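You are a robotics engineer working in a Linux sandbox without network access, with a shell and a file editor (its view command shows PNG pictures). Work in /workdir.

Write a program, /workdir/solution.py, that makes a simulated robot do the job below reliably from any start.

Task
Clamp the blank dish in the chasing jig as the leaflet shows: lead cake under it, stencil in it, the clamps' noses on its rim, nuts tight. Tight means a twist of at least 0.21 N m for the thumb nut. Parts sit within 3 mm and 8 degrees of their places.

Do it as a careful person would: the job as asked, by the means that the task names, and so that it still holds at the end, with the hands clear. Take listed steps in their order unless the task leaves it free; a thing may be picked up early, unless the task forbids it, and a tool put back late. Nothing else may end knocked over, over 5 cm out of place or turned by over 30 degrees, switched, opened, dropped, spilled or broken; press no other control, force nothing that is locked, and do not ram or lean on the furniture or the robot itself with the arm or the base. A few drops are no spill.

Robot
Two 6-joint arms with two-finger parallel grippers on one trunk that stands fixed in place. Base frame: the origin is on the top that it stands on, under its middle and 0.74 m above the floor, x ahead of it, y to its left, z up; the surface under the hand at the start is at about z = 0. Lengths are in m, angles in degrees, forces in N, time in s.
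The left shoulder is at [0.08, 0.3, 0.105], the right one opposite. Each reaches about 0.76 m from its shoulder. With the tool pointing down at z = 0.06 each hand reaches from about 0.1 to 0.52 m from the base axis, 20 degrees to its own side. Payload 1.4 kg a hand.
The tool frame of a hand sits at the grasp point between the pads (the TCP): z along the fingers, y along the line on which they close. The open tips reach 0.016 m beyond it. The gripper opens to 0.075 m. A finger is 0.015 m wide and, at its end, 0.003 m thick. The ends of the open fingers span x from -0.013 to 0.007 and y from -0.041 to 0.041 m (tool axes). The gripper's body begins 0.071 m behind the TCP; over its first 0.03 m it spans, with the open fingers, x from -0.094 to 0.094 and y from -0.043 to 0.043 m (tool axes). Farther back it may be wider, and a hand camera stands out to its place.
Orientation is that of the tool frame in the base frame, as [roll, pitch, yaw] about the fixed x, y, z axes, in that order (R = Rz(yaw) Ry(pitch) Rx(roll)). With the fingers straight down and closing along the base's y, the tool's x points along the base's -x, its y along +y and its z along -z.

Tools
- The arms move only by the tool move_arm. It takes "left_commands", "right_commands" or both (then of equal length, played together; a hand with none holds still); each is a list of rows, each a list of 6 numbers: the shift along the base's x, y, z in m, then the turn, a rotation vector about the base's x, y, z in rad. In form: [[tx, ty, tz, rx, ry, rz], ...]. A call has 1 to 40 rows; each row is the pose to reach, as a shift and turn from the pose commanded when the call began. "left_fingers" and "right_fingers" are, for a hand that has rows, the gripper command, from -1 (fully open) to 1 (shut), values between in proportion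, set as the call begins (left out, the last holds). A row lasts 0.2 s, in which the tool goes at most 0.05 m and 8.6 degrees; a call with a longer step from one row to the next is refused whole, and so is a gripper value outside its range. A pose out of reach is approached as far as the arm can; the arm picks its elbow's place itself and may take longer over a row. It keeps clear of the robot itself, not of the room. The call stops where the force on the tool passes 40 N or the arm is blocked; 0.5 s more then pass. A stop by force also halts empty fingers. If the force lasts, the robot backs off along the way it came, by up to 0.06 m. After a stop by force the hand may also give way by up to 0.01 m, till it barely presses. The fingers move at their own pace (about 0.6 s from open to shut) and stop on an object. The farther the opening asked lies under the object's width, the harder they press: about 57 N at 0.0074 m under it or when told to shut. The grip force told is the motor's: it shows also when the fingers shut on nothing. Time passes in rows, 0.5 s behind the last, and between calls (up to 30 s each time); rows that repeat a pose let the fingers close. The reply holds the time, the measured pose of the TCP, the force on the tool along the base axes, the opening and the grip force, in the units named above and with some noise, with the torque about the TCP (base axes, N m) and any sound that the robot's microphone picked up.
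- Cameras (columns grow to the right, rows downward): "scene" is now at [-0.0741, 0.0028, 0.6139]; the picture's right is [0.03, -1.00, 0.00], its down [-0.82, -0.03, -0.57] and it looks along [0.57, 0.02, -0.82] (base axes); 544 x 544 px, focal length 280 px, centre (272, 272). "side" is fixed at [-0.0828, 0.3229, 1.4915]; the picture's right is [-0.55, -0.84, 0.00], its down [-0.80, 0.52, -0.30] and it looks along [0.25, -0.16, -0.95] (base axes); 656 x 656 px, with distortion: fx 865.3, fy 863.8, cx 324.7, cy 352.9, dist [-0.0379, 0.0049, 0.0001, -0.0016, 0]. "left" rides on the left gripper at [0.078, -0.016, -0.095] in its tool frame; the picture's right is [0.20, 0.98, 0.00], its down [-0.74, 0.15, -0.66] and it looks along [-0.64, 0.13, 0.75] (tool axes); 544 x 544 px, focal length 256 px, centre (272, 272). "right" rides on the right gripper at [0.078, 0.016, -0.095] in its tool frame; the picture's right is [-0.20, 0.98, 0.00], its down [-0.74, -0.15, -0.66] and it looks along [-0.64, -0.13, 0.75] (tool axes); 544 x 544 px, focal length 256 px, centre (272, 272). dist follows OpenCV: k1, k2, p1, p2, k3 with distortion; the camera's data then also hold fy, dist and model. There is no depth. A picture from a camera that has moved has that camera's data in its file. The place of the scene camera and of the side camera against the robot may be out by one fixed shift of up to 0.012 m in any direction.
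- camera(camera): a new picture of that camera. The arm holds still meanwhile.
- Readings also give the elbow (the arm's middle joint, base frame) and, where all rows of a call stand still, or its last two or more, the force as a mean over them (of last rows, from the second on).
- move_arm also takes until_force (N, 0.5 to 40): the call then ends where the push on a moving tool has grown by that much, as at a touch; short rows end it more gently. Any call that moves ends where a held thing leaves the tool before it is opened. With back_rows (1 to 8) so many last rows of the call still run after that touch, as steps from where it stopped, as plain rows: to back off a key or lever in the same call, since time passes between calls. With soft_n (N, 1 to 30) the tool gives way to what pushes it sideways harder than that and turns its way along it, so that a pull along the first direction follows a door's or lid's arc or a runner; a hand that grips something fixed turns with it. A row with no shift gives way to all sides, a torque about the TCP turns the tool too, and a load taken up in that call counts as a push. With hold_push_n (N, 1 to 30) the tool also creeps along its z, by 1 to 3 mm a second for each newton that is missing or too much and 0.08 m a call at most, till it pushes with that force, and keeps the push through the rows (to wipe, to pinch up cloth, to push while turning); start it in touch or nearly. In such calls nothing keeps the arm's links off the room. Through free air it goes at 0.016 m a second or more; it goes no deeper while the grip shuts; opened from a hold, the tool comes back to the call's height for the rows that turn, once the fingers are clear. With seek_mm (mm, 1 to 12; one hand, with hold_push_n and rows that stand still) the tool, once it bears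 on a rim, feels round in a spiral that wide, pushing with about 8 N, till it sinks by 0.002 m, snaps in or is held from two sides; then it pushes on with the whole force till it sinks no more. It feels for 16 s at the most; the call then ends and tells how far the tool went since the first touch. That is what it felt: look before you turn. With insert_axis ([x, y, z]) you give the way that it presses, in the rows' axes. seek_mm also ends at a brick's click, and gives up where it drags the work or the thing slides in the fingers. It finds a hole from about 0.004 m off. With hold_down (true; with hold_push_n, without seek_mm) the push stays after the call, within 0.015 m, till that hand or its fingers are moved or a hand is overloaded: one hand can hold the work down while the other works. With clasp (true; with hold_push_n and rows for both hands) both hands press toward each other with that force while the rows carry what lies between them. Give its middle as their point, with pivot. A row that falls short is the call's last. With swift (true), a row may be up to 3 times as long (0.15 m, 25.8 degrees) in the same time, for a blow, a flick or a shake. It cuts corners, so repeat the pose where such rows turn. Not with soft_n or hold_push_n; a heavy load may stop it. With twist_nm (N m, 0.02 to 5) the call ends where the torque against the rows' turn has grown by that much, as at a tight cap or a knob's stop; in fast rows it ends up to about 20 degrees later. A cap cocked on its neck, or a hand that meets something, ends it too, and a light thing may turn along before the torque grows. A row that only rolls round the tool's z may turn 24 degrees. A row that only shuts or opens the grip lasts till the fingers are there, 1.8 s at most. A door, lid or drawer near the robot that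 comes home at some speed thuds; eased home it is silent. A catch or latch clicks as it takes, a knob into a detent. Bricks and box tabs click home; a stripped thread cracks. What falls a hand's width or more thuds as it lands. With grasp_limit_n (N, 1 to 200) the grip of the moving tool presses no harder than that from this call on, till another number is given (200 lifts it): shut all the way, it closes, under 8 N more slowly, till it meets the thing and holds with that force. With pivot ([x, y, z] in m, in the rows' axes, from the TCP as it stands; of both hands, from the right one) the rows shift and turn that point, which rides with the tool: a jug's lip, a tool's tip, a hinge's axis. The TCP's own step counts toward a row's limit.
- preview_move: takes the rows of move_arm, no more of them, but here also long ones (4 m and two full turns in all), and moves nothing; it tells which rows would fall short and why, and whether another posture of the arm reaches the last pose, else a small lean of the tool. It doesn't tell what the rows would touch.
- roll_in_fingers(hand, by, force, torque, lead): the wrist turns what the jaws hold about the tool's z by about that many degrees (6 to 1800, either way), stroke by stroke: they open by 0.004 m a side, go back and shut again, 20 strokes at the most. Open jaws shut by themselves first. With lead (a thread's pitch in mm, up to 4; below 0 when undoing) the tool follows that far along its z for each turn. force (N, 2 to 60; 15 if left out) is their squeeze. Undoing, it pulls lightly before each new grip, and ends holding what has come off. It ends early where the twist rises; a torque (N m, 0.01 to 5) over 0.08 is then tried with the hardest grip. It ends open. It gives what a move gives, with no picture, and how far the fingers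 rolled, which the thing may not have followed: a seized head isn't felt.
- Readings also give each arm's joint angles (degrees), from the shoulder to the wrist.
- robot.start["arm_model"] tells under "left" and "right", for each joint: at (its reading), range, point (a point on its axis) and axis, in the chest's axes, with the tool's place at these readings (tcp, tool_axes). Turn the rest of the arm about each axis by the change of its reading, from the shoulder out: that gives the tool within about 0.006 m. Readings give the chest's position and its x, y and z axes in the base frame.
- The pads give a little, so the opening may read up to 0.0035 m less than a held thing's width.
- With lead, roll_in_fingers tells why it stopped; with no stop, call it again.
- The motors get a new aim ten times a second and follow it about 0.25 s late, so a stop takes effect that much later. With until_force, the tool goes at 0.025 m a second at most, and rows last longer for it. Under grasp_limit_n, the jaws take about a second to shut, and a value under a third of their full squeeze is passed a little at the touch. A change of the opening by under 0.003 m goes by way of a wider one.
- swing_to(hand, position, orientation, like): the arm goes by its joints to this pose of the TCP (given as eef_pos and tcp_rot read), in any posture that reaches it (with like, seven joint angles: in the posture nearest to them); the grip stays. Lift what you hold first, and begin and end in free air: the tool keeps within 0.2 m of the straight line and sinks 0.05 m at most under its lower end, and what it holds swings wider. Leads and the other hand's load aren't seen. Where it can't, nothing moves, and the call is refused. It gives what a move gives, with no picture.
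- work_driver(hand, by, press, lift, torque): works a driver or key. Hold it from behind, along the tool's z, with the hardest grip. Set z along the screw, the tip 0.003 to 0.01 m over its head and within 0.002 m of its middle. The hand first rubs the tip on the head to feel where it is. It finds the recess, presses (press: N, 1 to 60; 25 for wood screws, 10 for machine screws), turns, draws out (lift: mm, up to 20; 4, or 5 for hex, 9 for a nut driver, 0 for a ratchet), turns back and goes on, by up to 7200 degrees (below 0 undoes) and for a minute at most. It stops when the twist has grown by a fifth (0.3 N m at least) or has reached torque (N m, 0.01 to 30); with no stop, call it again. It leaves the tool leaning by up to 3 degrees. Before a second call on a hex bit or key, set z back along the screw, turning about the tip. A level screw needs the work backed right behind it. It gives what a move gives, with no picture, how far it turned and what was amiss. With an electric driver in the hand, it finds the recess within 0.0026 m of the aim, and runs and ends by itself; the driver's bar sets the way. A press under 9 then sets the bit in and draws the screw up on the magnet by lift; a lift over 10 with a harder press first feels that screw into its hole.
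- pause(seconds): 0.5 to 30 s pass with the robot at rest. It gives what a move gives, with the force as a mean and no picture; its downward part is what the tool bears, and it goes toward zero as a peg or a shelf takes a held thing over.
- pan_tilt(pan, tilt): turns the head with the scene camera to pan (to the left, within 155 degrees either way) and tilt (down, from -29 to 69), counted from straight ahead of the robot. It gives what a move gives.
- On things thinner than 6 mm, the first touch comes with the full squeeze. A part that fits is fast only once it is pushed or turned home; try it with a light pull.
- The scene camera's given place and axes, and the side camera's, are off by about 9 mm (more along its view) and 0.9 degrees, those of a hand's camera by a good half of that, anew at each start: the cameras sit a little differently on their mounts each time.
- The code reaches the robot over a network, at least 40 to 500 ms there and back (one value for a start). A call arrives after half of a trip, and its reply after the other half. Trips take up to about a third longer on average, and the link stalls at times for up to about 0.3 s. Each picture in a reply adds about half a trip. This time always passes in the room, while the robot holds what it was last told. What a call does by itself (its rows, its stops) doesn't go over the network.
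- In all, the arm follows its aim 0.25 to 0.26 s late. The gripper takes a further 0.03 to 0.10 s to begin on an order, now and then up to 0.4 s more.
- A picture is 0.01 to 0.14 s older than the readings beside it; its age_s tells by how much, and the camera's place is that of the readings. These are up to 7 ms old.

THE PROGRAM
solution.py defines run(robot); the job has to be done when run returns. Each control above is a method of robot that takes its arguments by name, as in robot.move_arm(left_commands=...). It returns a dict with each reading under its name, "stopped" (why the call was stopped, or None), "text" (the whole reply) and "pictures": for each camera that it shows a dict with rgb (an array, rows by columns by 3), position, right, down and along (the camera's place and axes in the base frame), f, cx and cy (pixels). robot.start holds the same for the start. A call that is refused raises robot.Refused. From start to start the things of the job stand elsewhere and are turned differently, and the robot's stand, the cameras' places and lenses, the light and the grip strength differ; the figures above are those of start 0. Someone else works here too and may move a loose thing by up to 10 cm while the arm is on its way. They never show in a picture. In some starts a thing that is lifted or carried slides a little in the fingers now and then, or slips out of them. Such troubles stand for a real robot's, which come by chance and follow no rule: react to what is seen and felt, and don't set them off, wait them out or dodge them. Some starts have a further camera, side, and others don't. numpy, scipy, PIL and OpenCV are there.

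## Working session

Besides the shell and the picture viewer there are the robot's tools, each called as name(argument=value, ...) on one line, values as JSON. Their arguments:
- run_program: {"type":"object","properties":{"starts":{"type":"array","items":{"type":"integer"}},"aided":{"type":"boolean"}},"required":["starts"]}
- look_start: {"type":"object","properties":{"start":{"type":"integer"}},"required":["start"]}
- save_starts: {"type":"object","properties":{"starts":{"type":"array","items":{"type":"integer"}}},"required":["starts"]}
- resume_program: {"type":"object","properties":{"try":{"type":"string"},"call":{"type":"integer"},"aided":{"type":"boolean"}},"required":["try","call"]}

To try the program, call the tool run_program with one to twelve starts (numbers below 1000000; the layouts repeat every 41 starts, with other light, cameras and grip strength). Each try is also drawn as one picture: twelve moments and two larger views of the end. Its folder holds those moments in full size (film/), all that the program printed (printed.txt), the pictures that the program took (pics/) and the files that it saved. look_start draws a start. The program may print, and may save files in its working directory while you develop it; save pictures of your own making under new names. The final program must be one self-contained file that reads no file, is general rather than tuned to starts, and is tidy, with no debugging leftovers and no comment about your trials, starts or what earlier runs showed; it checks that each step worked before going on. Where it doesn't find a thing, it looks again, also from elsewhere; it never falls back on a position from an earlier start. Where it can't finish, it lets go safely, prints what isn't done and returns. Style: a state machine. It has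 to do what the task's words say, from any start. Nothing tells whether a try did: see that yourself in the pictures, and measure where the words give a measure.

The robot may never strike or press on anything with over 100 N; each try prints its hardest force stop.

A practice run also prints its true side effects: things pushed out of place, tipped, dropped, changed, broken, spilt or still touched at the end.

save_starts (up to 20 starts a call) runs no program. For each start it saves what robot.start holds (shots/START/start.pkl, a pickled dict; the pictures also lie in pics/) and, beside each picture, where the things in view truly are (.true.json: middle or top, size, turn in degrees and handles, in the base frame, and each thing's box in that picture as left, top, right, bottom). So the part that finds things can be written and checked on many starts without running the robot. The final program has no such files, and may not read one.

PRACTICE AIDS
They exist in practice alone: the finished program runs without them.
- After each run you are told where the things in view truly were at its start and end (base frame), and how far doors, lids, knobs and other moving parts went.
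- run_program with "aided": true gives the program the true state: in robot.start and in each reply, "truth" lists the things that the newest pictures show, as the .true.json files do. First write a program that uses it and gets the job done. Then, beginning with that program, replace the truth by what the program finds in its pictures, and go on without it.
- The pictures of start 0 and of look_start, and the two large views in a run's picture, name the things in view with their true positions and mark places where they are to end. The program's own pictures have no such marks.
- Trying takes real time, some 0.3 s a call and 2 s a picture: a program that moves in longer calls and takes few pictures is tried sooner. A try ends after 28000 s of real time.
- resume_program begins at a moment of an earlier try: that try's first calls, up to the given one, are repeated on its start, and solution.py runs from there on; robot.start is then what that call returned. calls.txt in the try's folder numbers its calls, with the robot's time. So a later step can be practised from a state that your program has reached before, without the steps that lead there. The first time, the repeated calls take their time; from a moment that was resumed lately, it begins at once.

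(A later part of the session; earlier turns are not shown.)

```bash
cd /workdir; cat src/j_job.py
```

```text
# ---------------------------------------------------------------- the job

WEIGHTS = {'cake': 3.8, 'dish': 2.9, 'stencil': 0.7, 'clamp': 0.7, 'nut': 0.7}
# How far above its seat a part has to be in line with it, and how far from its seat it may end.
ENTRIES = {'cake': 4 * MM, 'dish': -1 * MM, 'stencil': -1 * MM, 'clamp': 30 * MM, 'nut': 10 * MM}
LEEWAYS = {'cake': 2.3 * MM, 'dish': 2.1 * MM, 'stencil': 2.1 * MM, 'clamp': 3.0 * MM, 'nut': 3.0 * MM}
# Where to feel for a stud that was missed: along the line of sight, and across it.
FEELS = np.array([(0, 0), (0, 0), (0, 0), (-1.3, 0), (1.3, 0), (0, 1.3), (0, -1.3)]) * MM
NUT_TIGHT_HEIGHT, NUT_GRIP_HEIGHT = 68.5 * MM, 75 * MM
TIGHT_TWIST, DRAG_FORCE = 0.45, 7.0
MOST_TROUBLES, MOST_SECONDS = 45, 5400


class Job:
    """The state machine. Each state is a method that returns the next one."""

    def __init__(self, robot):
        self.link = Link(robot)
        self.arms = [Arm(self.link, name) for name in SIDES]
        self.world = World(self.arms)
        self.gaze, self.scene_error = np.array(robot.start['head pan, tilt']) * DEG, np.eye(4)
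        self.arm = self.part = self.hold = self.target = self.step = self.looks = self.first_sight = None
        self.plan, self.hold_quality = NO_PLAN, None
        self.calibrated, self.troubles, self.known = False, 0, 0

    def run(self):
        state = self.find_fixtures
        while state:
            try:
                note(self, state.__name__)  #DEV
                state = state()
            except (Trouble, np.linalg.LinAlgError) as trouble:
                print(f'{state.__name__}: {trouble}')
                self.troubles += 1
                state = self.finish if self.troubles > MOST_TROUBLES + 5 else self.recover
        self.report()

    @property
    def exhausted(self):
        return self.troubles > MOST_TROUBLES or self.link.readings['t'] > MOST_SECONDS

    # ------------------------------------------------------------ states

    def find_fixtures(self):
        """Finds the jig and the leaflet with the head's camera, moving the arms aside if they hide them."""
        world = self.world
        for postures, pan in (((), 0), (((0, TUCKED), (120, TUCKED), (120, AT_EASE)), 0), ((), 25), ((), -25),
                              (((120, TUCKED), (50, TUCKED)), 0)):
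            for (swing, posture), arm in itertools.product(postures, self.arms):
                world.parking[arm] = np.r_[swing * SIDES[arm.name] * DEG, posture]
                self.park(arm)
            view = self.link.scene(self.gaze[0] + pan * DEG, self.gaze[1])
            world.jig = world.leaflet = None
            view = view.without([outline_of(block) for block in world.fixtures() + world.limbs()])
            jig = find_jig(view)
            leaflet = find_leaflet(view, level(jig.pose)) if jig.quality > 0.55 else NO_FIT
            note(self, 'fixtures', show(jig.pose), jig.quality, show(leaflet.pose), leaflet.quality, jig.count, leaflet.count)  #DEV
            if leaflet.quality > 0.85 and leaflet.count > 55:
                world.jig, world.leaflet = (flat(*fit.pose[:2, 3], yaw_of(fit.pose)) for fit in (jig, leaflet))
                self.first_sight = view.pose, level(jig.pose)
                return self.calibrate
        raise Trouble('the jig or the leaflet is not to be seen')

    def calibrate(self):
        """Looks at the jig from several postures of each arm to learn where the hands truly are."""
        world = self.world
        calibration = Calibration(self.arms, world.jig)
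        self.stand_aside(AT_EASE, 120)
        for arm in sorted(self.arms, key=lambda a: np.linalg.norm(base_of(a.name) - world.jig[:3, 3])):
            options = viewpoints(self.space(arm), world.jig[:3, 3] + 20 * MM * UP, 0.22, 0.40)
            used, good = [], 0
            while good < 4 and len(used) < 8 and len(options):
                if used:
                    scores = np.linalg.norm((options[:, None] - used) * [2, 1.5, 1, 1.3, 1.5, 0.6], axis=2).min(1)
                else:
                    scores = -posture_cost(options)
                distances = np.linalg.norm(arm.pose_at(options)[:, :3, 3] - world.jig[:3, 3], axis=1)
                used.append(options[np.argmax(scores - 3 * distances)])
                self.travel(arm, used[-1])
                view = arm.look()
                fit = view.hunt(JIG, calibration.jig, 30 if good else 56,
                                np.repeat((8 * MM, 2 * DEG) if good else (15 * MM, 4 * DEG), 3), 0.7)
                note(self, 'view', view.index, np.round(used[-1] / DEG), show(fit.pose), round(fit.quality, 2), fit.count)  #DEV
                if fit.quality > 0.52 and fit.count > 120:
                    calibration.add(arm, view, fit)
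                    good += 1
            note(self, arm.name, arm.errors[:6] / DEG, arm.errors[6:] / MM, show(inv(MOUNTS[arm.name]) @ arm.mount), arm.mount_quality)  #DEV
            if good < 2:
                raise Trouble(f'the {arm.name} camera does not find the jig')
        note(self, 'jig', show(calibration.jig), [show(inv(calibration.jig) @ a.pose_at(q) @ a.mount @ s) for a, q, s, w in calibration.sightings])  #DEV
        world.jig, world.leaflet = calibration.jig, calibration.jig @ inv(world.jig) @ world.leaflet
        eye, seen = self.first_sight
        self.scene_error, self.calibrated = inv(eye) @ world.jig @ inv(seen) @ eye, True
        return self.survey

    def survey(self):
        """Finds the parts with the head's camera, with the arms in two postures so that they hide nothing."""
        world = self.world
        world.parts = [part for part in world.parts if part.seat is not None or resting(part.pose)[2, 3] > 0]
        for posture, swing in ((TUCKED, 75), (AT_EASE, 120)):
            self.stand_aside(posture, swing)
            for pan in (-40, 40):
                world.take_in(self.scene(pan * DEG, 60 * DEG))
        note(self, inventory(self))  #DEV
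        return self.choose

    def choose(self):
        """Takes the leaflet's next open step and the part that suits it best."""
        world = self.world
        self.step = next((index for index in range(len(SEATS)) if not world.seated(index)), None)
        if self.exhausted:
            return self.finish
        if self.step is None:
            self.part = min(world.parts, key=lambda part: part.tightenings if part.kind == 'nut' and part.seat else 9)
            return self.tighten if self.part.tightenings < 2 else self.finish
        parts = world.loose(SEATS[self.step].kind)
        misplaced = [part for part in parts if apart(part.pose, world.jig @ self.goal()) < 30 * MM]
        self.plan = NO_PLAN
        for part in misplaced or sorted(parts, key=lambda part: len(part.failures) - 3 * min(part.quality, 0.8)):
            self.part, self.plan = part, self.plan_for(part)
            if self.plan.arm:
                return self.approach
        return self.search

    def search(self):
        """Takes one more look around for the part that is wanted."""
        self.looks = self.looks or self.ways_to_look()
        look = next(self.looks, None)
        if look is None:
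            print(f'No {SEATS[self.step].kind} was found that can be picked up.')
            return self.finish
        look()
        note(self, inventory(self))  #DEV
        return self.choose

    def approach(self):
        """Hovers over the part and plans anew from what the hand's camera shows there."""
        world, part = self.world, self.part
        for attempt in range(5):
            plan, before, tipped = self.plan, resting(part.pose), part.tipped
            arm = self.arm = plan.arm
            note(self, 'plan', part.kind, arm.name, show(plan.tool), round(plan.cost, 1), plan.grip.width, plan.spot is not None and show(plan.spot))  #DEV
            self.travel(arm, arm.need(backed(plan.tool, HOVER)), FULL_OPENING)
            if tipped and not part.fallen:
                world.locate(arm.look(), part, 12 * MM)
            elif not self.relocate(35 * MM):
                note(self, 'not located', world.last)  #DEV
                part.failures.append(plan)
                return self.reconsider
            note(self, 'locate', show(part.pose), off_truth(self, part.kind, part.pose), part.tipped, world.last)  #DEV
            if attempt > 1 and part.tipped == tipped and close_to(before, resting(part.pose), 3 * MM, 4 * DEG):
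                self.plan = plan._replace(tool=resting(part.pose) @ inv(before) @ plan.tool)
            else:
                self.plan = self.plan_for(part)
            if self.plan.arm is None:
                return self.choose
            if self.plan.arm is arm and close_to(plan.tool, self.plan.tool, 15 * MM, 20 * DEG):
                return self.grasp if self.plan.grip.width else self.topple if part.tipped else self.drag
        self.doubt(f'no grip of the {part.kind} holds up to a close look')

    def drag(self):
        """Presses the shut fingertips on a part that is out of their grip's reach, and draws it nearer."""
        arm, part, tool = self.arm, self.part, self.plan.tool
        shift = (self.plan.spot - resting(part.pose))[:3, 3]
        force = DRAG_FORCE * (1 - 0.18 * ramp(apart(tool, frame(base_of(arm.name))), 0.55, 0.66))
        arm.glide(backed(tool, 10 * MM), opening=0.0)
        arm.settle(raised(tool, 6 * MM), PAD, 2 * MM, 3 * MM, 4)
        arm.glide(tool, 4 * MM, free=False)
        try:
            for pull, way in ((0, 0 * shift), (0.5, shift)):
                arm.load = (force * (UP - pull * unit(shift)), TIP * UP)
                arm.glide(shifted(raised(tool, -4 * MM), way), 6 * MM, free=False)
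                note(self, 'pressed', np.round((arm.pose - shifted(tool, way))[:3, 3] / MM, 1), show(inv(tool) @ arm.pose), self.link.readings[arm.name + '_contact_force'])  #DEV
        finally:
            arm.load = None
        arm.glide(raised(arm.pose, 15 * MM), 6 * MM, free=False)
        return self.withdraw

    def topple(self):
        """Pushes over a part that has fallen on its side, at another height with each try."""
        arm, tool = self.arm, raised(self.plan.tool, (-2, 0, 3)[len(self.part.failures) % 3] * MM)
        arm.glide(backed(tool, 30 * MM), opening=0.0)
        arm.settle(backed(tool, 22 * MM), PAD, 1.5 * MM, rounds=6)
        arm.glide(tool, 6 * MM, free=False)
        way = unit((self.plan.spot - resting(self.part.pose))[:3, 3])
        note(self, 'topple', np.round((arm.pose - tool)[:3, 3] / MM, 1), way)  #DEV
        arm.glide(shifted(tool, topple_stroke(way)), 3 * MM, free=False)
        return self.withdraw

    def withdraw(self):
        """Lifts the hand after a drag or a push, and looks how far the part has gone."""
        arm, part = self.arm, self.part
        shift = (self.plan.spot - resting(part.pose))[:3, 3]
        arm.glide(backed(shifted(self.plan.tool, shift), HOVER))
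        arm.set_fingers(FULL_OPENING)
        part.pose = shifted(part.pose, shift / 2)
        part.failures.append(self.plan)
        return self.choose if self.relocate(np.linalg.norm(shift) / 2 + 20 * MM) else self.reconsider

    def grasp(self):
        arm, part, grip = self.arm, self.part, self.plan.grip
        turn = inv(resting(part.pose)) @ self.plan.tool
        near = HEIGHTS[part.kind] + 7 * MM - apply(grip.tool, (0, 0, TIP))[2]
        arm.glide(backed(part.pose @ turn, near), opening=grip.opening)
        there = self.world.locate(arm.look(), part, 8 * MM)
        if not there or part.tipped or not close_to(part.pose @ turn, self.plan.tool, 20 * MM, 30 * DEG):
            self.doubt(f'the {part.kind} is not where it was')
        note(self, 'locate', show(part.pose), off_truth(self, part.kind, part.pose))  #DEV
        part.origin, tool = part.pose, part.pose @ turn
        arm.settle(backed(tool, near), PAD, 1.2 * MM)
        arm.glide(tool, 6 * MM, free=False)
        arm.settle(tool, PAD, 2 * MM, 1.8 * MM, 6, free=False)
        offset = untwist(inv(arm.pose) @ tool)
        arm.set_fingers(0)
        note(self, 'shut', np.round(offset * UNITS, 1), arm.width)  #DEV
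        if abs(arm.width - grip.width) > 3.5 * MM:
            self.doubt(f'the fingers did not close on the {part.kind}')
        self.hold, self.hold_quality = twist(offset * [1, 0, 1, 0, 1, 0]) @ inv(grip.tool), None
        arm.load = (-WEIGHTS[part.kind] * UP, apply(self.hold, (0, 0, 8 * MM)))
        arm.glide(backed(tool, HOVER), 10 * MM, free=False)
        self.measure_hold(arm.look())
        return self.carry

    def carry(self):
        """Takes the part over its seat, or over a free spot if it has to be gripped anew."""
        world, arm, part, grip = self.world, self.arm, self.part, self.plan.grip
        poses = alike(part.kind, world.jig @ self.goal() if self.plan.spot is None else self.plan.spot)
        low, high = arm.joints_for(poses @ inv(self.hold)), arm.joints_for(backed(poses @ inv(self.hold), HOVER))
        costs = holding_costs(arm, [grip], poses, world.blocks(part, arm))[0] + np.minimum(posture_cost(low), 12)
        costs[~(usable(low, 1.5 * DEG) & usable(high, 0.5 * DEG))] = np.inf
        askew = not close_to(frame(PAD), self.hold @ grip.tool @ frame(PAD), 9 * MM, 15 * DEG)
        self.target = poses[costs.argmin()]
        if not np.isfinite(costs.min()) or (askew and self.plan.spot is None):
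            note(self, 'cannot go on', costs.min(), askew)  #DEV
            self.target = nearest_spot(world, arm, part, grip)
            self.plan = self.plan._replace(spot=self.target)
            part.failures.append(self.plan)
        self.travel(arm, arm.need(backed(self.target @ inv(self.hold), HOVER)))
        return self.insert if self.plan.spot is None else self.put_down

    def put_down(self):
        arm, part = self.arm, self.part
        self.measure_hold(arm.look())
        part.relays += 1
        tool = self.target @ inv(self.hold)
        arm.glide(backed(tool, 8 * MM), 10 * MM)
        arm.glide(raised(tool, -3 * MM), 4 * MM, free=False)
        self.release(tool)
        return self.choose if self.relocate(15 * MM) else self.reconsider

    def insert(self):
        """Lines the part up with its seat as one picture shows both, and lowers it."""
        arm, part, kind, jig = self.arm, self.part, self.part.kind, self.world.jig
        seat, entry = inv(jig) @ self.target, ENTRIES[kind]
        for attempt in range(6):
            view = arm.look()
            jig = self.measure_jig(view, jig)
            self.measure_hold(view, jig)
            sight = unit((part.pose - view.pose)[:3, 3] * [1, 1, 0])
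            tool = shifted(jig @ seat @ inv(self.hold), FEELS[part.misses % len(FEELS)] @ [sight, np.cross(UP, sight)])
            poised = arm.pose_at(arm.dipped(arm.need(raised(tool, entry)), min(-5 * MM, entry - 7 * MM)))
            miss = apply(poised, self.hold[:3, 3]) - part.pose[:3, 3]
            note(self, 'miss', np.round(miss / MM, 1))  #DEV
            within = (0.8 if kind == 'nut' or attempt < 3 else 1.3) * MM
< truncated lines 265-322 >
..."""Screws a nut down stroke by stroke until it resists."""
        world, nut = self.world, self.part
        stud = STUDS[nut.seat % 3]
        arm, grip, turns = plan_stroke(world, nut, apply(world.jig @ stud, NUT_GRIP_HEIGHT * UP))
        self.arm, self.plan = arm, Plan(0, arm, grip, None, None)
        note(self, arm.name, len(turns), show(grip.tool))  #DEV

        def tools(jig, headings, height=0.0):
            return frame(apply(jig @ stud, (NUT_GRIP_HEIGHT + height) * UP), rz(headings)) @ grip.tool

        self.travel(arm, arm.need(tools(world.jig, turns[0], 28 * MM)), FULL_OPENING)
        jig = self.measure_jig(arm.look(), world.jig)
        arm.set_fingers(grip.opening)
        arm.settle(tools(jig, turns[0], 22 * MM), PAD, 1.5 * MM)
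        arm.glide(tools(jig, turns[0]), 6 * MM)
        for _ in range(int(10 * 2 * np.pi / (turns[0] - turns[-1]))):
            arm.settle(tools(jig, turns[0]), PAD, 1.5 * MM, rounds=4)
            arm.set_fingers(0)
            if abs(arm.width - grip.width) > 3.5 * MM:
                raise Trouble('the fingers did not close on the nut')
            tight = self.turn_nut(arm, nut, [arm.need(tool) for tool in tools(jig, turns, -1.5 * MM)])
            arm.follow([arm.joints], False, rest=1)
            arm.set_fingers(grip.opening)
            if tight or SHORT:  #DEV
                break  #DEV
            if tight:
                break
            arm.follow([arm.need(tool) for tool in tools(jig, turns[::-1])], False)
        else:
            raise Trouble('the nut turns without getting tight')
        arm.glide(raised(arm.pose, 25 * MM), free=False)
        arm.set_fingers(FULL_OPENING)
        seat = raised(stud, NUT_TIGHT_HEIGHT)
        nut.pose = world.jig @ seat
        offset, quality = self.measure_seat(arm.look(), nut, seat, (1 * MM, 4 * MM, 1 * DEG, 0))
        if SHORT: nut.tightenings = 2; return self.choose  #DEV
        if quality > 0.5 and offset[2, 3] > 3.5 * MM:
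            raise Trouble('the nut resists before it is down')
        nut.tightenings += 1
        return self.choose

    def recover(self):
        """Gets the hand clear after a trouble and finds where to go on."""
        arm, part = self.arm, self.part
        slipped = self.hold is not None and arm.width < self.plan.grip.width - 3.5 * MM
        if slipped:
            print(f'The {part.kind} has slipped out.')
            self.looks = self.ways_to_look(arm.pose[:3, 3] * [1, 1, 0])
            part.pose, self.hold, arm.load = part.origin, None, None
        if part is not None:
            part.failures.append(self.plan)
            self.world.upset |= {part.kind} & TIPPED.keys()
        if arm is not None:
            if self.hold is None and self.plan.arm is arm:
                arm.follow([arm.joints], False, opening=max(self.plan.grip.opening, arm.width), rest=4)
            self.rise(arm)
        if self.hold is not None:
            if len(part.failures) % 3 == 0 or self.exhausted:
                self.plan = self.plan._replace(spot=nearest_spot(self.world, arm, part, self.plan.grip))
            return self.carry
        if self.exhausted:
            return self.finish
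        return self.retrieve if slipped else self.choose if self.calibrated else self.find_fixtures

    def retrieve(self):
        """Looks for a part that has slipped out, first where it was picked up."""
        self.face(self.arm, self.part.pose[:3, 3], 0.15, 0.22)
        return self.choose if self.relocate(45 * MM) else self.reconsider

    def reconsider(self):
        """Looks from the side for a part that did not show, unless it has been seen elsewhere."""
        arm, part = self.arm, self.part
        part.doubts += 1
        if len(self.world.loose(part.kind)) < self.known and part.doubts < 4:
            self.face(arm, part.pose[:3, 3], 0.15, 0.22, unit(np.cross(UP, (arm.pose @ arm.mount - part.pose)[:3, 3])))
            self.relocate(45 * MM)
            note(self, 'reconsidered', part in self.world.parts, part.tipped, show(part.pose), self.world.last)  #DEV
        return self.choose

    def finish(self):
        """Sets down what a hand may still hold, and parks the arms."""
        arm = self.arm
        if self.hold is not None:
            with contextlib.suppress(Trouble):
                arm.glide(raised(arm.pose, -(arm.pose @ self.hold)[2, 3]), 5 * MM, free=False, until_force=15)
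            with contextlib.suppress(Trouble):
                self.release(arm.pose)
        for arm in self.arms:
            with contextlib.suppress(Trouble):
                self.park(arm)

    def report(self):
        parts = [self.world.seated(index) for index in range(len(SEATS))]
        missing = [f'a {seat.kind} is not in its place' for seat, part in zip(SEATS, parts) if part is None]
        missing += ['a nut is not tight' for part in parts if part and part.kind == 'nut' and not part.tightenings]
        print('Not done: ' + '; '.join(missing) + '.' if missing else 'The dish is clamped in the jig.')

    # ------------------------------------------------------------ moving

    def space(self, arm, opening=FULL_OPENING):
        if self.hold is None or arm is not self.arm:
            return Space(arm, self.world.blocks(mover=arm), opening)
        points = SHAPES[self.part.kind].rows[:, :3]
        points = apply(self.hold, points[::len(points) // 70 + 1])
        return Space(arm, self.world.blocks(self.part, arm), arm.width, np.c_[points, np.zeros(len(points))])

    def travel(self, arm, q, opening=None):
        for other in self.arms:
            if other is not arm:
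                self.park(other)
        arm.recover_aim()
        arm.follow(self.space(arm).route(q), opening=opening, stride=35 * MM if self.hold is None else 22 * MM)

    def stand_aside(self, posture, swing):
        """Parks both arms as near to that posture and swing as the room allows."""
        for arm in self.arms:
            self.park(arm)
        for arm in self.arms:
            options = np.array([np.r_[(swing + extra) * SIDES[arm.name] * DEG, joints]
                                for joints in (posture, TUCKED) for extra in (0, 15, -15, -30, -50, -70)])
            self.world.parking[arm] = options[np.argmax(np.minimum(self.space(arm).room(options), 30 * MM))]
            self.park(arm)

    def park(self, arm):
        if np.abs(arm.joints - self.world.parking[arm]).max() > 4 * DEG:
            arm.recover_aim()
            arm.follow(self.space(arm).route(self.world.parking[arm]))

    def face(self, arm, place, near, far, line=(0, 0, 0)):
        """Turns the hand's camera on a place, from high up and, if a line is given, from either end of it."""
        options = viewpoints(self.space(arm), place, near, far)
        sights = unit((arm.pose_at(options) @ arm.mount)[:, :3, 3] - place)
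        costs = posture_cost(options) + np.abs(options - arm.joints).sum(1) - 8 * sights[:, 2] - 10 * np.abs(sights @ line)
        if len(options):
            self.travel(arm, options[costs.argmin()], FULL_OPENING)

    def rise(self, arm):
        """Lifts the hand straight off what it is near to."""
        for height in (45 * MM, 25 * MM, 10 * MM):
            if arm.pose[2, 3] < 0.13 and usable(arm.joints_for(backed(arm.pose, height)), DEG):
                with contextlib.suppress(Trouble):
                    arm.glide(backed(arm.pose, height), 8 * MM, free=False)
                break

    def release(self, tool):
        arm = self.arm
        self.part.pose = level(arm.pose @ self.hold)
        if self.plan.spot is not None:
            self.part.pose[2, 3] = 0.0
        arm.load = None
        arm.follow([arm.joints], False, rest=1)
        self.hold = None
        arm.set_fingers(self.plan.grip.opening)
        arm.glide(backed(tool, 25 * MM), 8 * MM, free=False)
        arm.glide(backed(tool, HOVER), opening=FULL_OPENING)

    def turn_nut(self, arm, nut, path):
        """Turns along the path, in steps that shorten as the nut nears its seat; tells whether it got tight."""
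        twist_now, path = 0.0, path[1:]
        while path and twist_now < TIGHT_TWIST:
            near = nut.turned > 1700 * DEG
            count = 1 if twist_now > 0.15 else 2 if nut.tightenings else 3 if near else len(path)
            steps, path = path[:count], path[count:]
            arm.follow(steps, False)
            nut.turned += len(steps) * STROKE_STEP
            reading = self.link.readings[arm.name + '_torque'][2]
            if not near:
                nut.idle.append(reading)
            twist_now = reading - np.clip(np.median(nut.idle), 0.05, 0.3)
            TORQUES.append((round(nut.turned / DEG), reading, round(arm.width / MM, 1)))  #DEV
        note(self, 'stroke', *TORQUES); TORQUES.clear()  #DEV
        return twist_now >= TIGHT_TWIST

    # ------------------------------------------------------------ looking and planning

    def places(self):
        """Where in the jig the open step's part belongs; dish and stencil also in the middle of what they lie on."""
        kind, seat = SEATS[self.step]
        if kind in ('dish', 'stencil'):
            return [seat, shifted(seat, (inv(self.world.jig) @ self.world.seated(self.step - 1).pose)[:3, 3] * [1, 1, 0])]
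        return [seat]

    def goal(self):
        return np.mean(self.places(), axis=0)

    def plan_for(self, part):
        if part.tipped:
            return plan_topple(self.world, part) if len(part.failures) < 12 else NO_PLAN
        plan = plan_move(self.world, part, self.world.jig @ self.goal())
        if plan.cost > 35 and len(part.failures) < 8:
            plan = min(plan, plan_drag(self.world, part), key=lambda option: option.cost)
        return plan

    def relocate(self, reach):
        """Takes a close look at the part, and tells whether it is there."""
        self.known = len(self.world.loose(self.part.kind))
        return self.world.relocate(self.arm.look(), self.arm, self.part, reach)

    def doubt(self, why):
        """Gives up on a grip; a part that time and again is not where it seems to be is looked for anew."""
        self.part.doubts += 1
        if self.part.doubts > 2:
            self.lose(self.part)
        raise Trouble(why)

    def lose(self, part):
        self.world.forget(part)
        self.looks = self.ways_to_look(part.pose[:3, 3] * [1, 1, 0])

    def ways_to_look(self, lost_at=None):
        """Looks over the bench, then for a part that lies on something, and then all once more."""
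        def with_hand(place, near=0.22, sifting=False):
            arm = self.arm = min(self.arms, key=lambda a: np.linalg.norm(base_of(a.name) - place))
            self.face(arm, place, near, near + 0.12)
            view = arm.look()
            world.take_in(view, arm)
            if sifting and world.lacks(kind):
                world.sift(view, arm, kind)
                note(self, 'sift', view.index, world.last)  #DEV

        world, kind = self.world, SEATS[self.step].kind
        side = -1 if kind in ('clamp', 'nut') else 1
        for again in (False, True):
            if lost_at is not None:
                yield partial(with_hand, lost_at, sifting=again)
            yield self.survey
            for y, x in itertools.product((0.2, 0.42, 0.0, -0.2, -0.42), (-0.22, -0.02, 0.18)):
                yield partial(with_hand, apply(world.jig, (x, side * y, 0)), sifting=again)
            between_posts = [apply(world.jig, -stud[:3, 3]) for stud in STUDS]
            for place in between_posts + [part.pose[:3, 3] for part in world.loose('dish') + world.loose('stencil')]:
                yield partial(with_hand, place, 0.17, True)

    def scene(self, pan, tilt):
        """A picture of the head's camera, with its pose put right by where it shows the jig."""
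        world, view = self.world, self.link.scene(pan, tilt)
        told, view.pose = view.pose, view.pose @ self.scene_error
        fit = world.screened(view.without([outline_of(block) for block in MAST + world.limbs()]), None).search(
            JIG, [world.jig], 12, np.repeat((8 * MM, 0.4 * DEG), 3))
        note(self, 'scene', view.index, show(inv(world.jig) @ fit.pose), round(fit.quality, 2), fit.count, round(fit.share, 2))  #DEV
        if fit.quality > 0.5 and fit.share > 0.6:
            view.pose = world.jig @ inv(fit.pose) @ view.pose
            self.scene_error = inv(told) @ view.pose
        return view

    def measure_hold(self, view, jig=None):
        """Finds how the part lies between the fingers; once known, it changes only on good evidence."""
        kind, pad = self.part.kind, frame(PAD)
        if abs(self.arm.width - self.plan.grip.width) > 3.5 * MM:
            raise Trouble(f'the {kind} is not held as it was')
        view = self.world.screened(view, self.part, jig)
        loose = 2.5 * DEG if kind == 'dish' else 0.7 * DEG
        shape, prior = SHAPES[kind].moved(inv(pad) @ self.hold), view.tool @ pad
        spread = np.array([3 * MM, 0.8 * MM, 3 * MM, loose, 4 * DEG, loose])
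        fit = NO_FIT if self.hold_quality is None else view.fit(shape, prior, spread / 4, (2, 2, 2))
        for span, scale, least in ((12, 1.0, 0.85 * (self.hold_quality or 1)), (30, 2.5, SURE)):
            if fit.quality < least:
                found = view.hunt(shape, prior, span, scale * spread, 0.65)
                fit = found if found.quality > fit.quality + 0.1 * scale else fit
        change = inv(prior) @ fit.pose
        note(self, 'hold', view.index, show(change), round(fit.quality, 2), fit.count, off_truth(self, kind, fit.pose @ inv(pad) @ self.hold))  #DEV
        if fit.quality > SURE:
            self.hold, self.hold_quality = pad @ change @ inv(pad) @ self.hold, fit.quality
        self.part.pose = view.tool @ self.hold

    def measure_jig(self, view, jig):
        fit = self.world.screened(view, None).hunt(JIG, jig, 8, np.repeat((3 * MM, 0.6 * DEG), 3), 0.55)
        note(self, 'jig', view.index, show(inv(self.world.jig) @ fit.pose), round(fit.quality, 2), fit.count)  #DEV
        return fit.pose if fit.quality > 0.35 else jig

    def measure_seat(self, view, part, seat, spread):
        """How a part stands to its seat, and how sure that is; spread is sideways, in height, in tilt and in turn."""
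        jig = self.measure_jig(view, self.world.jig)
        view, shape = self.world.screened(view, part, jig), SHAPES[part.kind]
        fit = view.hunt(shape, jig @ seat, view.span(jig @ seat, 2 * max(spread[:2])),
                        np.array(spread_of(part.kind, *spread)), 0.6)
        pose = max(fit.pose @ TURNS[::12] if part.kind == 'clamp' else [fit.pose], key=partial(view.agreement, shape))
        note(self, 'seated', show(inv(jig @ seat) @ pose), round(fit.quality, 2), fit.count, truth_of(self, part.kind, part.pose))  #DEV
        return inv(jig @ seat) @ pose, fit.quality


def run(robot):
    job = Job(robot)
    try:  #DEV
        job.run()  #DEV
    finally:  #DEV
        dump(job)  #DEV
    return  #DEV
    job.run()
```

```bash
cd /workdir; sed -n 258,325p src/j_job.py; cat exp/doc.py
```

```text
            self.measure_hold(view, jig)
            sight = unit((part.pose - view.pose)[:3, 3] * [1, 1, 0])
            tool = shifted(jig @ seat @ inv(self.hold), FEELS[part.misses % len(FEELS)] @ [sight, np.cross(UP, sight)])
            poised = arm.pose_at(arm.dipped(arm.need(raised(tool, entry)), min(-5 * MM, entry - 7 * MM)))
            miss = apply(poised, self.hold[:3, 3]) - part.pose[:3, 3]
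            note(self, 'miss', np.round(miss / MM, 1))  #DEV
            within = (0.8 if kind == 'nut' or attempt < 3 else 1.3) * MM
            if attempt == 5 or (np.linalg.norm(miss[:2]) < within and abs(miss[2]) < 4 * MM):
                break
            if miss[2] < -10 * MM:
                arm.glide(raised(poised, 3 * MM), 8 * MM)
            arm.settle(poised, self.hold[:3, 3], 0.5 * MM if attempt else 1.5 * MM)
        if np.linalg.norm(miss[:2]) > 3 * MM:
            raise Trouble(f'the {kind} does not come to stand over its seat')

        def height():
            return (inv(jig @ seat) @ arm.pose @ self.hold)[2, 3]

        arm.follow([arm.dipped(arm.joints, height() - max(entry - 8 * MM, -3 * MM))], False, stride=3 * MM)
        note(self, 'dipped', show(inv(jig @ seat) @ arm.pose @ self.hold))  #DEV
        if kind in ('clamp', 'nut'):
            arm.glide(raised(tool, max(entry - 16 * MM, -4 * MM)), 4 * MM, free=False)
            note(self, 'lower', show(inv(jig @ seat) @ arm.pose @ self.hold))  #DEV
            if height() > entry - 4.5 * MM:
                note(self, 'MISSED', part.misses)  #DEV
                part.misses += 1
                arm.glide(raised(poised, 3 * MM), 6 * MM, free=False)
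                if part.misses % len(FEELS):
                    return self.insert
                raise Trouble(f'the {kind} does not go onto the stud')
        if kind == 'clamp':
            arm.glide(raised(tool, -4 * MM), 4 * MM, free=False)
            note(self, 'down', show(inv(jig @ seat) @ arm.pose @ self.hold))  #DEV
            for turn in (3, 6):
                if height() > 2 * MM:
                    arm.follow([arm.need(jig @ seat @ flat(0, 0, side * turn * DEG, -5 * MM) @ inv(self.hold))
                                for side in (1, -1, 0)], False, turn=2 * DEG)
        note(self, 'home', show(inv(jig @ seat) @ arm.pose @ self.hold))  #DEV
        self.release(tool)
        part.pose = self.target
        return self.inspect

    def inspect(self):
        """Checks that the part sits in its place, if need be from a second side."""
        world, arm, part, seat = self.world, self.arm, self.part, self.goal()
        leeway = LEEWAYS[part.kind] + min(len(part.failures), 3) * 0.2 * MM
        place = apply(world.jig, seat[:3, 3])
        for attempt in range(2):
            if attempt or steepness(arm.pose @ arm.mount, place) < 0.6:
                self.face(arm, place, 0.15, 0.22)
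            view = arm.look()
            offset, quality = self.measure_seat(view, part, seat, (2.5 * MM, 0.7 * MM, 0.8 * DEG, 4 * DEG))
            askew = part.kind == 'clamp' and abs(yaw_of(offset)) > 6 * DEG
            centred = all(apart(seat @ offset, middle) < leeway for middle in self.places())
            if quality > 0.5 and centred and abs(offset[2, 3]) < 3 * MM and not askew:
                part.pose, part.seat, self.looks = world.jig @ seat @ flat(*offset[:2, 3]), self.step, None
                return self.choose
        offset, quality = self.measure_seat(view, part, seat, (8 * MM, 4 * MM, 4 * DEG, 12 * DEG))
        part.pose = level(world.jig @ seat @ offset)
        if quality < SURE:
            self.lose(part)
        raise Trouble(f'the {part.kind} does not sit in its place')

    def tighten(self):
        """Screws a nut down stroke by stroke until it resists."""
        world, nut = self.world, self.part
        stud = STUDS[nut.seat % 3]
        arm, grip, turns = plan_stroke(world, nut, apply(world.jig @ stud, NUT_GRIP_HEIGHT * UP))
"""Clamps the blank dish in the chasing jig: cake, dish, stencil, three clamps, three thumb nuts.

The class Job at the end is the state machine. Before it come the geometry, the arms, the shapes
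of the things and how they are found in pictures, the obstacles, and the planning of grips.
"""
```

```bash
cd /workdir; cat src/i_world.py; sed -n 95,113p src/a_geometry.py
```

```text
# ---------------------------------------------------------------- what is known

# Only a large part shows how far away it is, and so how high it lies.
HEIGHT_SPREADS = {'cake': 3 * MM, 'dish': 5 * MM, 'stencil': 5 * MM, 'clamp': 1 * MM, 'nut': 1 * MM}


class Part:
    def __init__(self, kind, view, sighting, fallen=False):
        pose = sighting.fit.pose
        self.kind, self.pose, self.quality, self.distance = kind, level(pose), sighting.score, view.distance(pose)
        self.origin, self.tipped, self.fallen = self.pose, False, fallen
        self.seat, self.failures, self.misses, self.relays, self.doubts = None, [], 0, 0, 0
        self.turned, self.idle, self.tightenings = 0.0, [], 0

    def sighted(self, view, sighting):
        pose, lie = sighting.fit.pose, sighting.lie
        if lie != 'leaning':
            pose, self.fallen = level(pose), self.fallen and pose[2, 3] > 5 * MM
        elif self.kind != 'clamp':
            pose = pose @ flat(0, 0, -yaw_of(pose))
        self.pose, self.tipped, self.quality, self.distance = pose, lie == 'tipped', 1.0, view.distance(pose)

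    @property
    def worth(self):
        return self.quality * RADII[self.kind] ** 0.5 / (0.5 + self.distance)


class World:
    """The places of the jig, the leaflet and the parts, as last seen."""

    def __init__(self, arms):
        self.arms, self.parts, self.upset = arms, [], set()
        self.jig = self.leaflet = None
        self.parking = {arm: arm.joints for arm in arms}

    def fixtures(self):
        blocks = MAST + BASES
        if self.jig is not None:
            blocks += jig_blocks(self.jig) + [slab(self.jig, (425, 900), (-2000, 2000), (0, 2000))]
        return blocks + (leaflet_blocks(self.leaflet) if self.leaflet is not None else [])

    def part_blocks(self, but=None):
        return [block for part in self.parts if part is not but for block in part_blocks(part.kind, resting(part.pose))]

    def blocks(self, but=None, mover=None):
        """The obstacles for an arm, with the other one parked."""
        blocks = self.fixtures() + self.part_blocks(but) + [HEAD]
        for arm in self.arms:
            if mover not in (None, arm):
                blocks += [block._replace(radius=block.radius + SELF_MARGIN, half=block.half + SELF_MARGIN * UP)
                           for block in arm_blocks(arm.name, self.parking[arm])]
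        return blocks

    def limbs(self, but=None):
        return [block for arm in self.arms if arm is not but for block in arm_blocks(arm.name, inverse(arm.name, arm.pose))]

    def loose(self, kind):
        return [part for part in self.parts if part.kind == kind and part.seat is None]

    def seated(self, index):
        return next((part for part in self.parts if part.seat == index), None)

    def lacks(self, kind):
        return sum(part.kind == kind for part in self.parts) < sum(seat.kind == kind for seat in SEATS)

    def forget(self, part):
        self.parts = [other for other in self.parts if other is not part]

    def screened(self, view, but, jig=None):
        """The view with the parts that may stand in front of the wanted one, and with the jig where it shows."""
        view, shift = copy.copy(view), np.eye(4) if jig is None else jig @ inv(self.jig)
        for part in self.parts:
            if part is not but and (part.distance < 0.3 or part.kind == 'dish'):
                view.screens = view.screens + SCREENS[part.kind].moved(shift @ part.pose).solids
        if jig is not None:
            view.screens = view.screens + JIG.moved(jig).solids
        return view

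    def room_for(self, pose):
        """Whether a part can be at that pose; if on the bench, not off its edge or inside a fixture."""
        middle = pose[:3, 3] + 6 * MM * UP
        return resting(level(pose))[2, 3] > 0 or (on_bench(self.jig, middle) and gaps(self.fixtures(), middle) > 4 * MM)

    def locate(self, view, part, reach):
        """Looks for a loose part near its expected place, and tells whether it is there."""
        view, kind, place = self.screened(view, part), part.kind, part.pose[:2, 3]
        if part.fallen:
            found = self.fallen(view, kind, [place], reach, part)
        else:
            found = find_level(view, kind, resting(level(part.pose)), reach, HEIGHT_SPREADS[kind])
            found += find_tipped(view, kind, place, reach) if kind in self.upset else []
        self.last = sorted([(round(float(s.score), 2), round(s.fit.quality, 2), s.lie) for s in found])[::-1][:4]  #DEV
        best = clearest(sighting._replace(score=sighting.score + 0.06 * (part.tipped and sighting.lie == 'tipped'))
                        for sighting in found if self.room_for(sighting.fit.pose))
        there = best.score > SURE + 0.07 * ramp(reach, 10 * MM, 30 * MM)
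        if there:
            part.sighted(view, best)
        return there

    def fallen(self, view, kind, places, reach, but=None):
        view, blocks = copy.copy(view), jig_blocks(self.jig) + self.part_blocks(but)
        view.screens = view.screens + JIG.moved(self.jig).solids
        return [option for place in places for option in find_fallen(view, kind, self.jig, blocks, place, reach)]

    def sift(self, view, looker, kind):
        """Searches the jig and the other parts for a part that has fallen onto them."""
        known = [block for part in self.parts if RADII[part.kind] < 50 * MM for block in part_blocks(part.kind, part.pose)]
        bare = view.without([outline_of(block) for block in known + leaflet_blocks(self.leaflet) + self.limbs(looker)])
        near = gaps(jig_blocks(self.jig) + self.part_blocks(), CELLS[::4, ::4]) < RADII[kind] + 10 * MM
        near = np.kron(near, np.ones((4, 4), bool)) & (np.linalg.norm(CELLS - view.pose[:3, 3], axis=2) < 0.42)
        like, seen = stray_colour(bare, kind, self.jig, PLATE_TOP)
        places = patches(like, seen & near, *LOOKS[kind][:2], 0.15)
        found = self.fallen(self.screened(view, None), kind, places, 15 * MM + 0.3 * RADII[kind])
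        self.last = len(places), sorted([(round(float(s.score), 2), round(s.fit.quality, 2), s.lie, show(s.fit.pose)) for s in found])[::-1][:4]  #DEV
        if clearest(found).score > (0.6 if kind == 'clamp' else 0.72):
            self.parts.append(Part(kind, view, clearest(found), fallen=True))
            self.parts[-1].sighted(view, clearest(found))

    def relocate(self, view, looker, part, reach):
        """Takes in a close look at a part, which is forgotten if it is not there."""
        self.forget(part)
        there = self.locate(view, part, reach)
        self.parts += [part] * bool(there)
        self.take_in(view, looker, part)
        return there

    def take_in(self, view, looker=None, keep=None):
        """Brings the loose parts up to date with a picture, unless they were seen from nearer by."""
        view = view.without([outline_of(block) for block in self.fixtures() + self.limbs(looker)])
        for part in list(self.parts):
            if part.seat is None and part is not keep and view.distance(part.pose) < min(part.distance, 0.25):
                shape = SHAPES[part.kind]
                seen = len(self.screened(view, part).edges(shape, part.pose)[0])
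                if seen > 0.85 * len(shape.seen_from((inv(part.pose) @ view.pose)[:3, 3])) \
                        and not self.locate(view, part, 25 * MM):
                    self.forget(part)
        for kind, sighting in find_parts(view, self.jig, self.upset):
            new = Part(kind, view, sighting)
            same = [part for part in self.parts if apart(part.pose, new.pose) < max(RADII[kind], RADII[part.kind])
                    + 0.03 * max(new.distance, part.distance) * (part.kind == kind)]
            better = all(part is not keep and part.seat is None and new.worth > part.worth for part in same)
            if better and self.room_for(new.pose):
                self.parts = [part for part in self.parts if part not in same] + [new]

def level(pose):
    return frame(pose[:3, 3], rz(yaw_of(pose)))


def apart(a, b):
    """Distance of two poses as seen from above."""
    return np.linalg.norm(a[:2, 3] - b[:2, 3])


def close_to(a, b, distance, angle):
    change = untwist(inv(a) @ b)
    return np.linalg.norm(change[:3]) < distance and np.linalg.norm(change[3:]) < angle


def downward(yaw, lean=0.0):
    """Tool axes with the camera looking towards yaw and the fingers leaning that way."""
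    return rz(yaw) @ ry(np.pi - lean)
```

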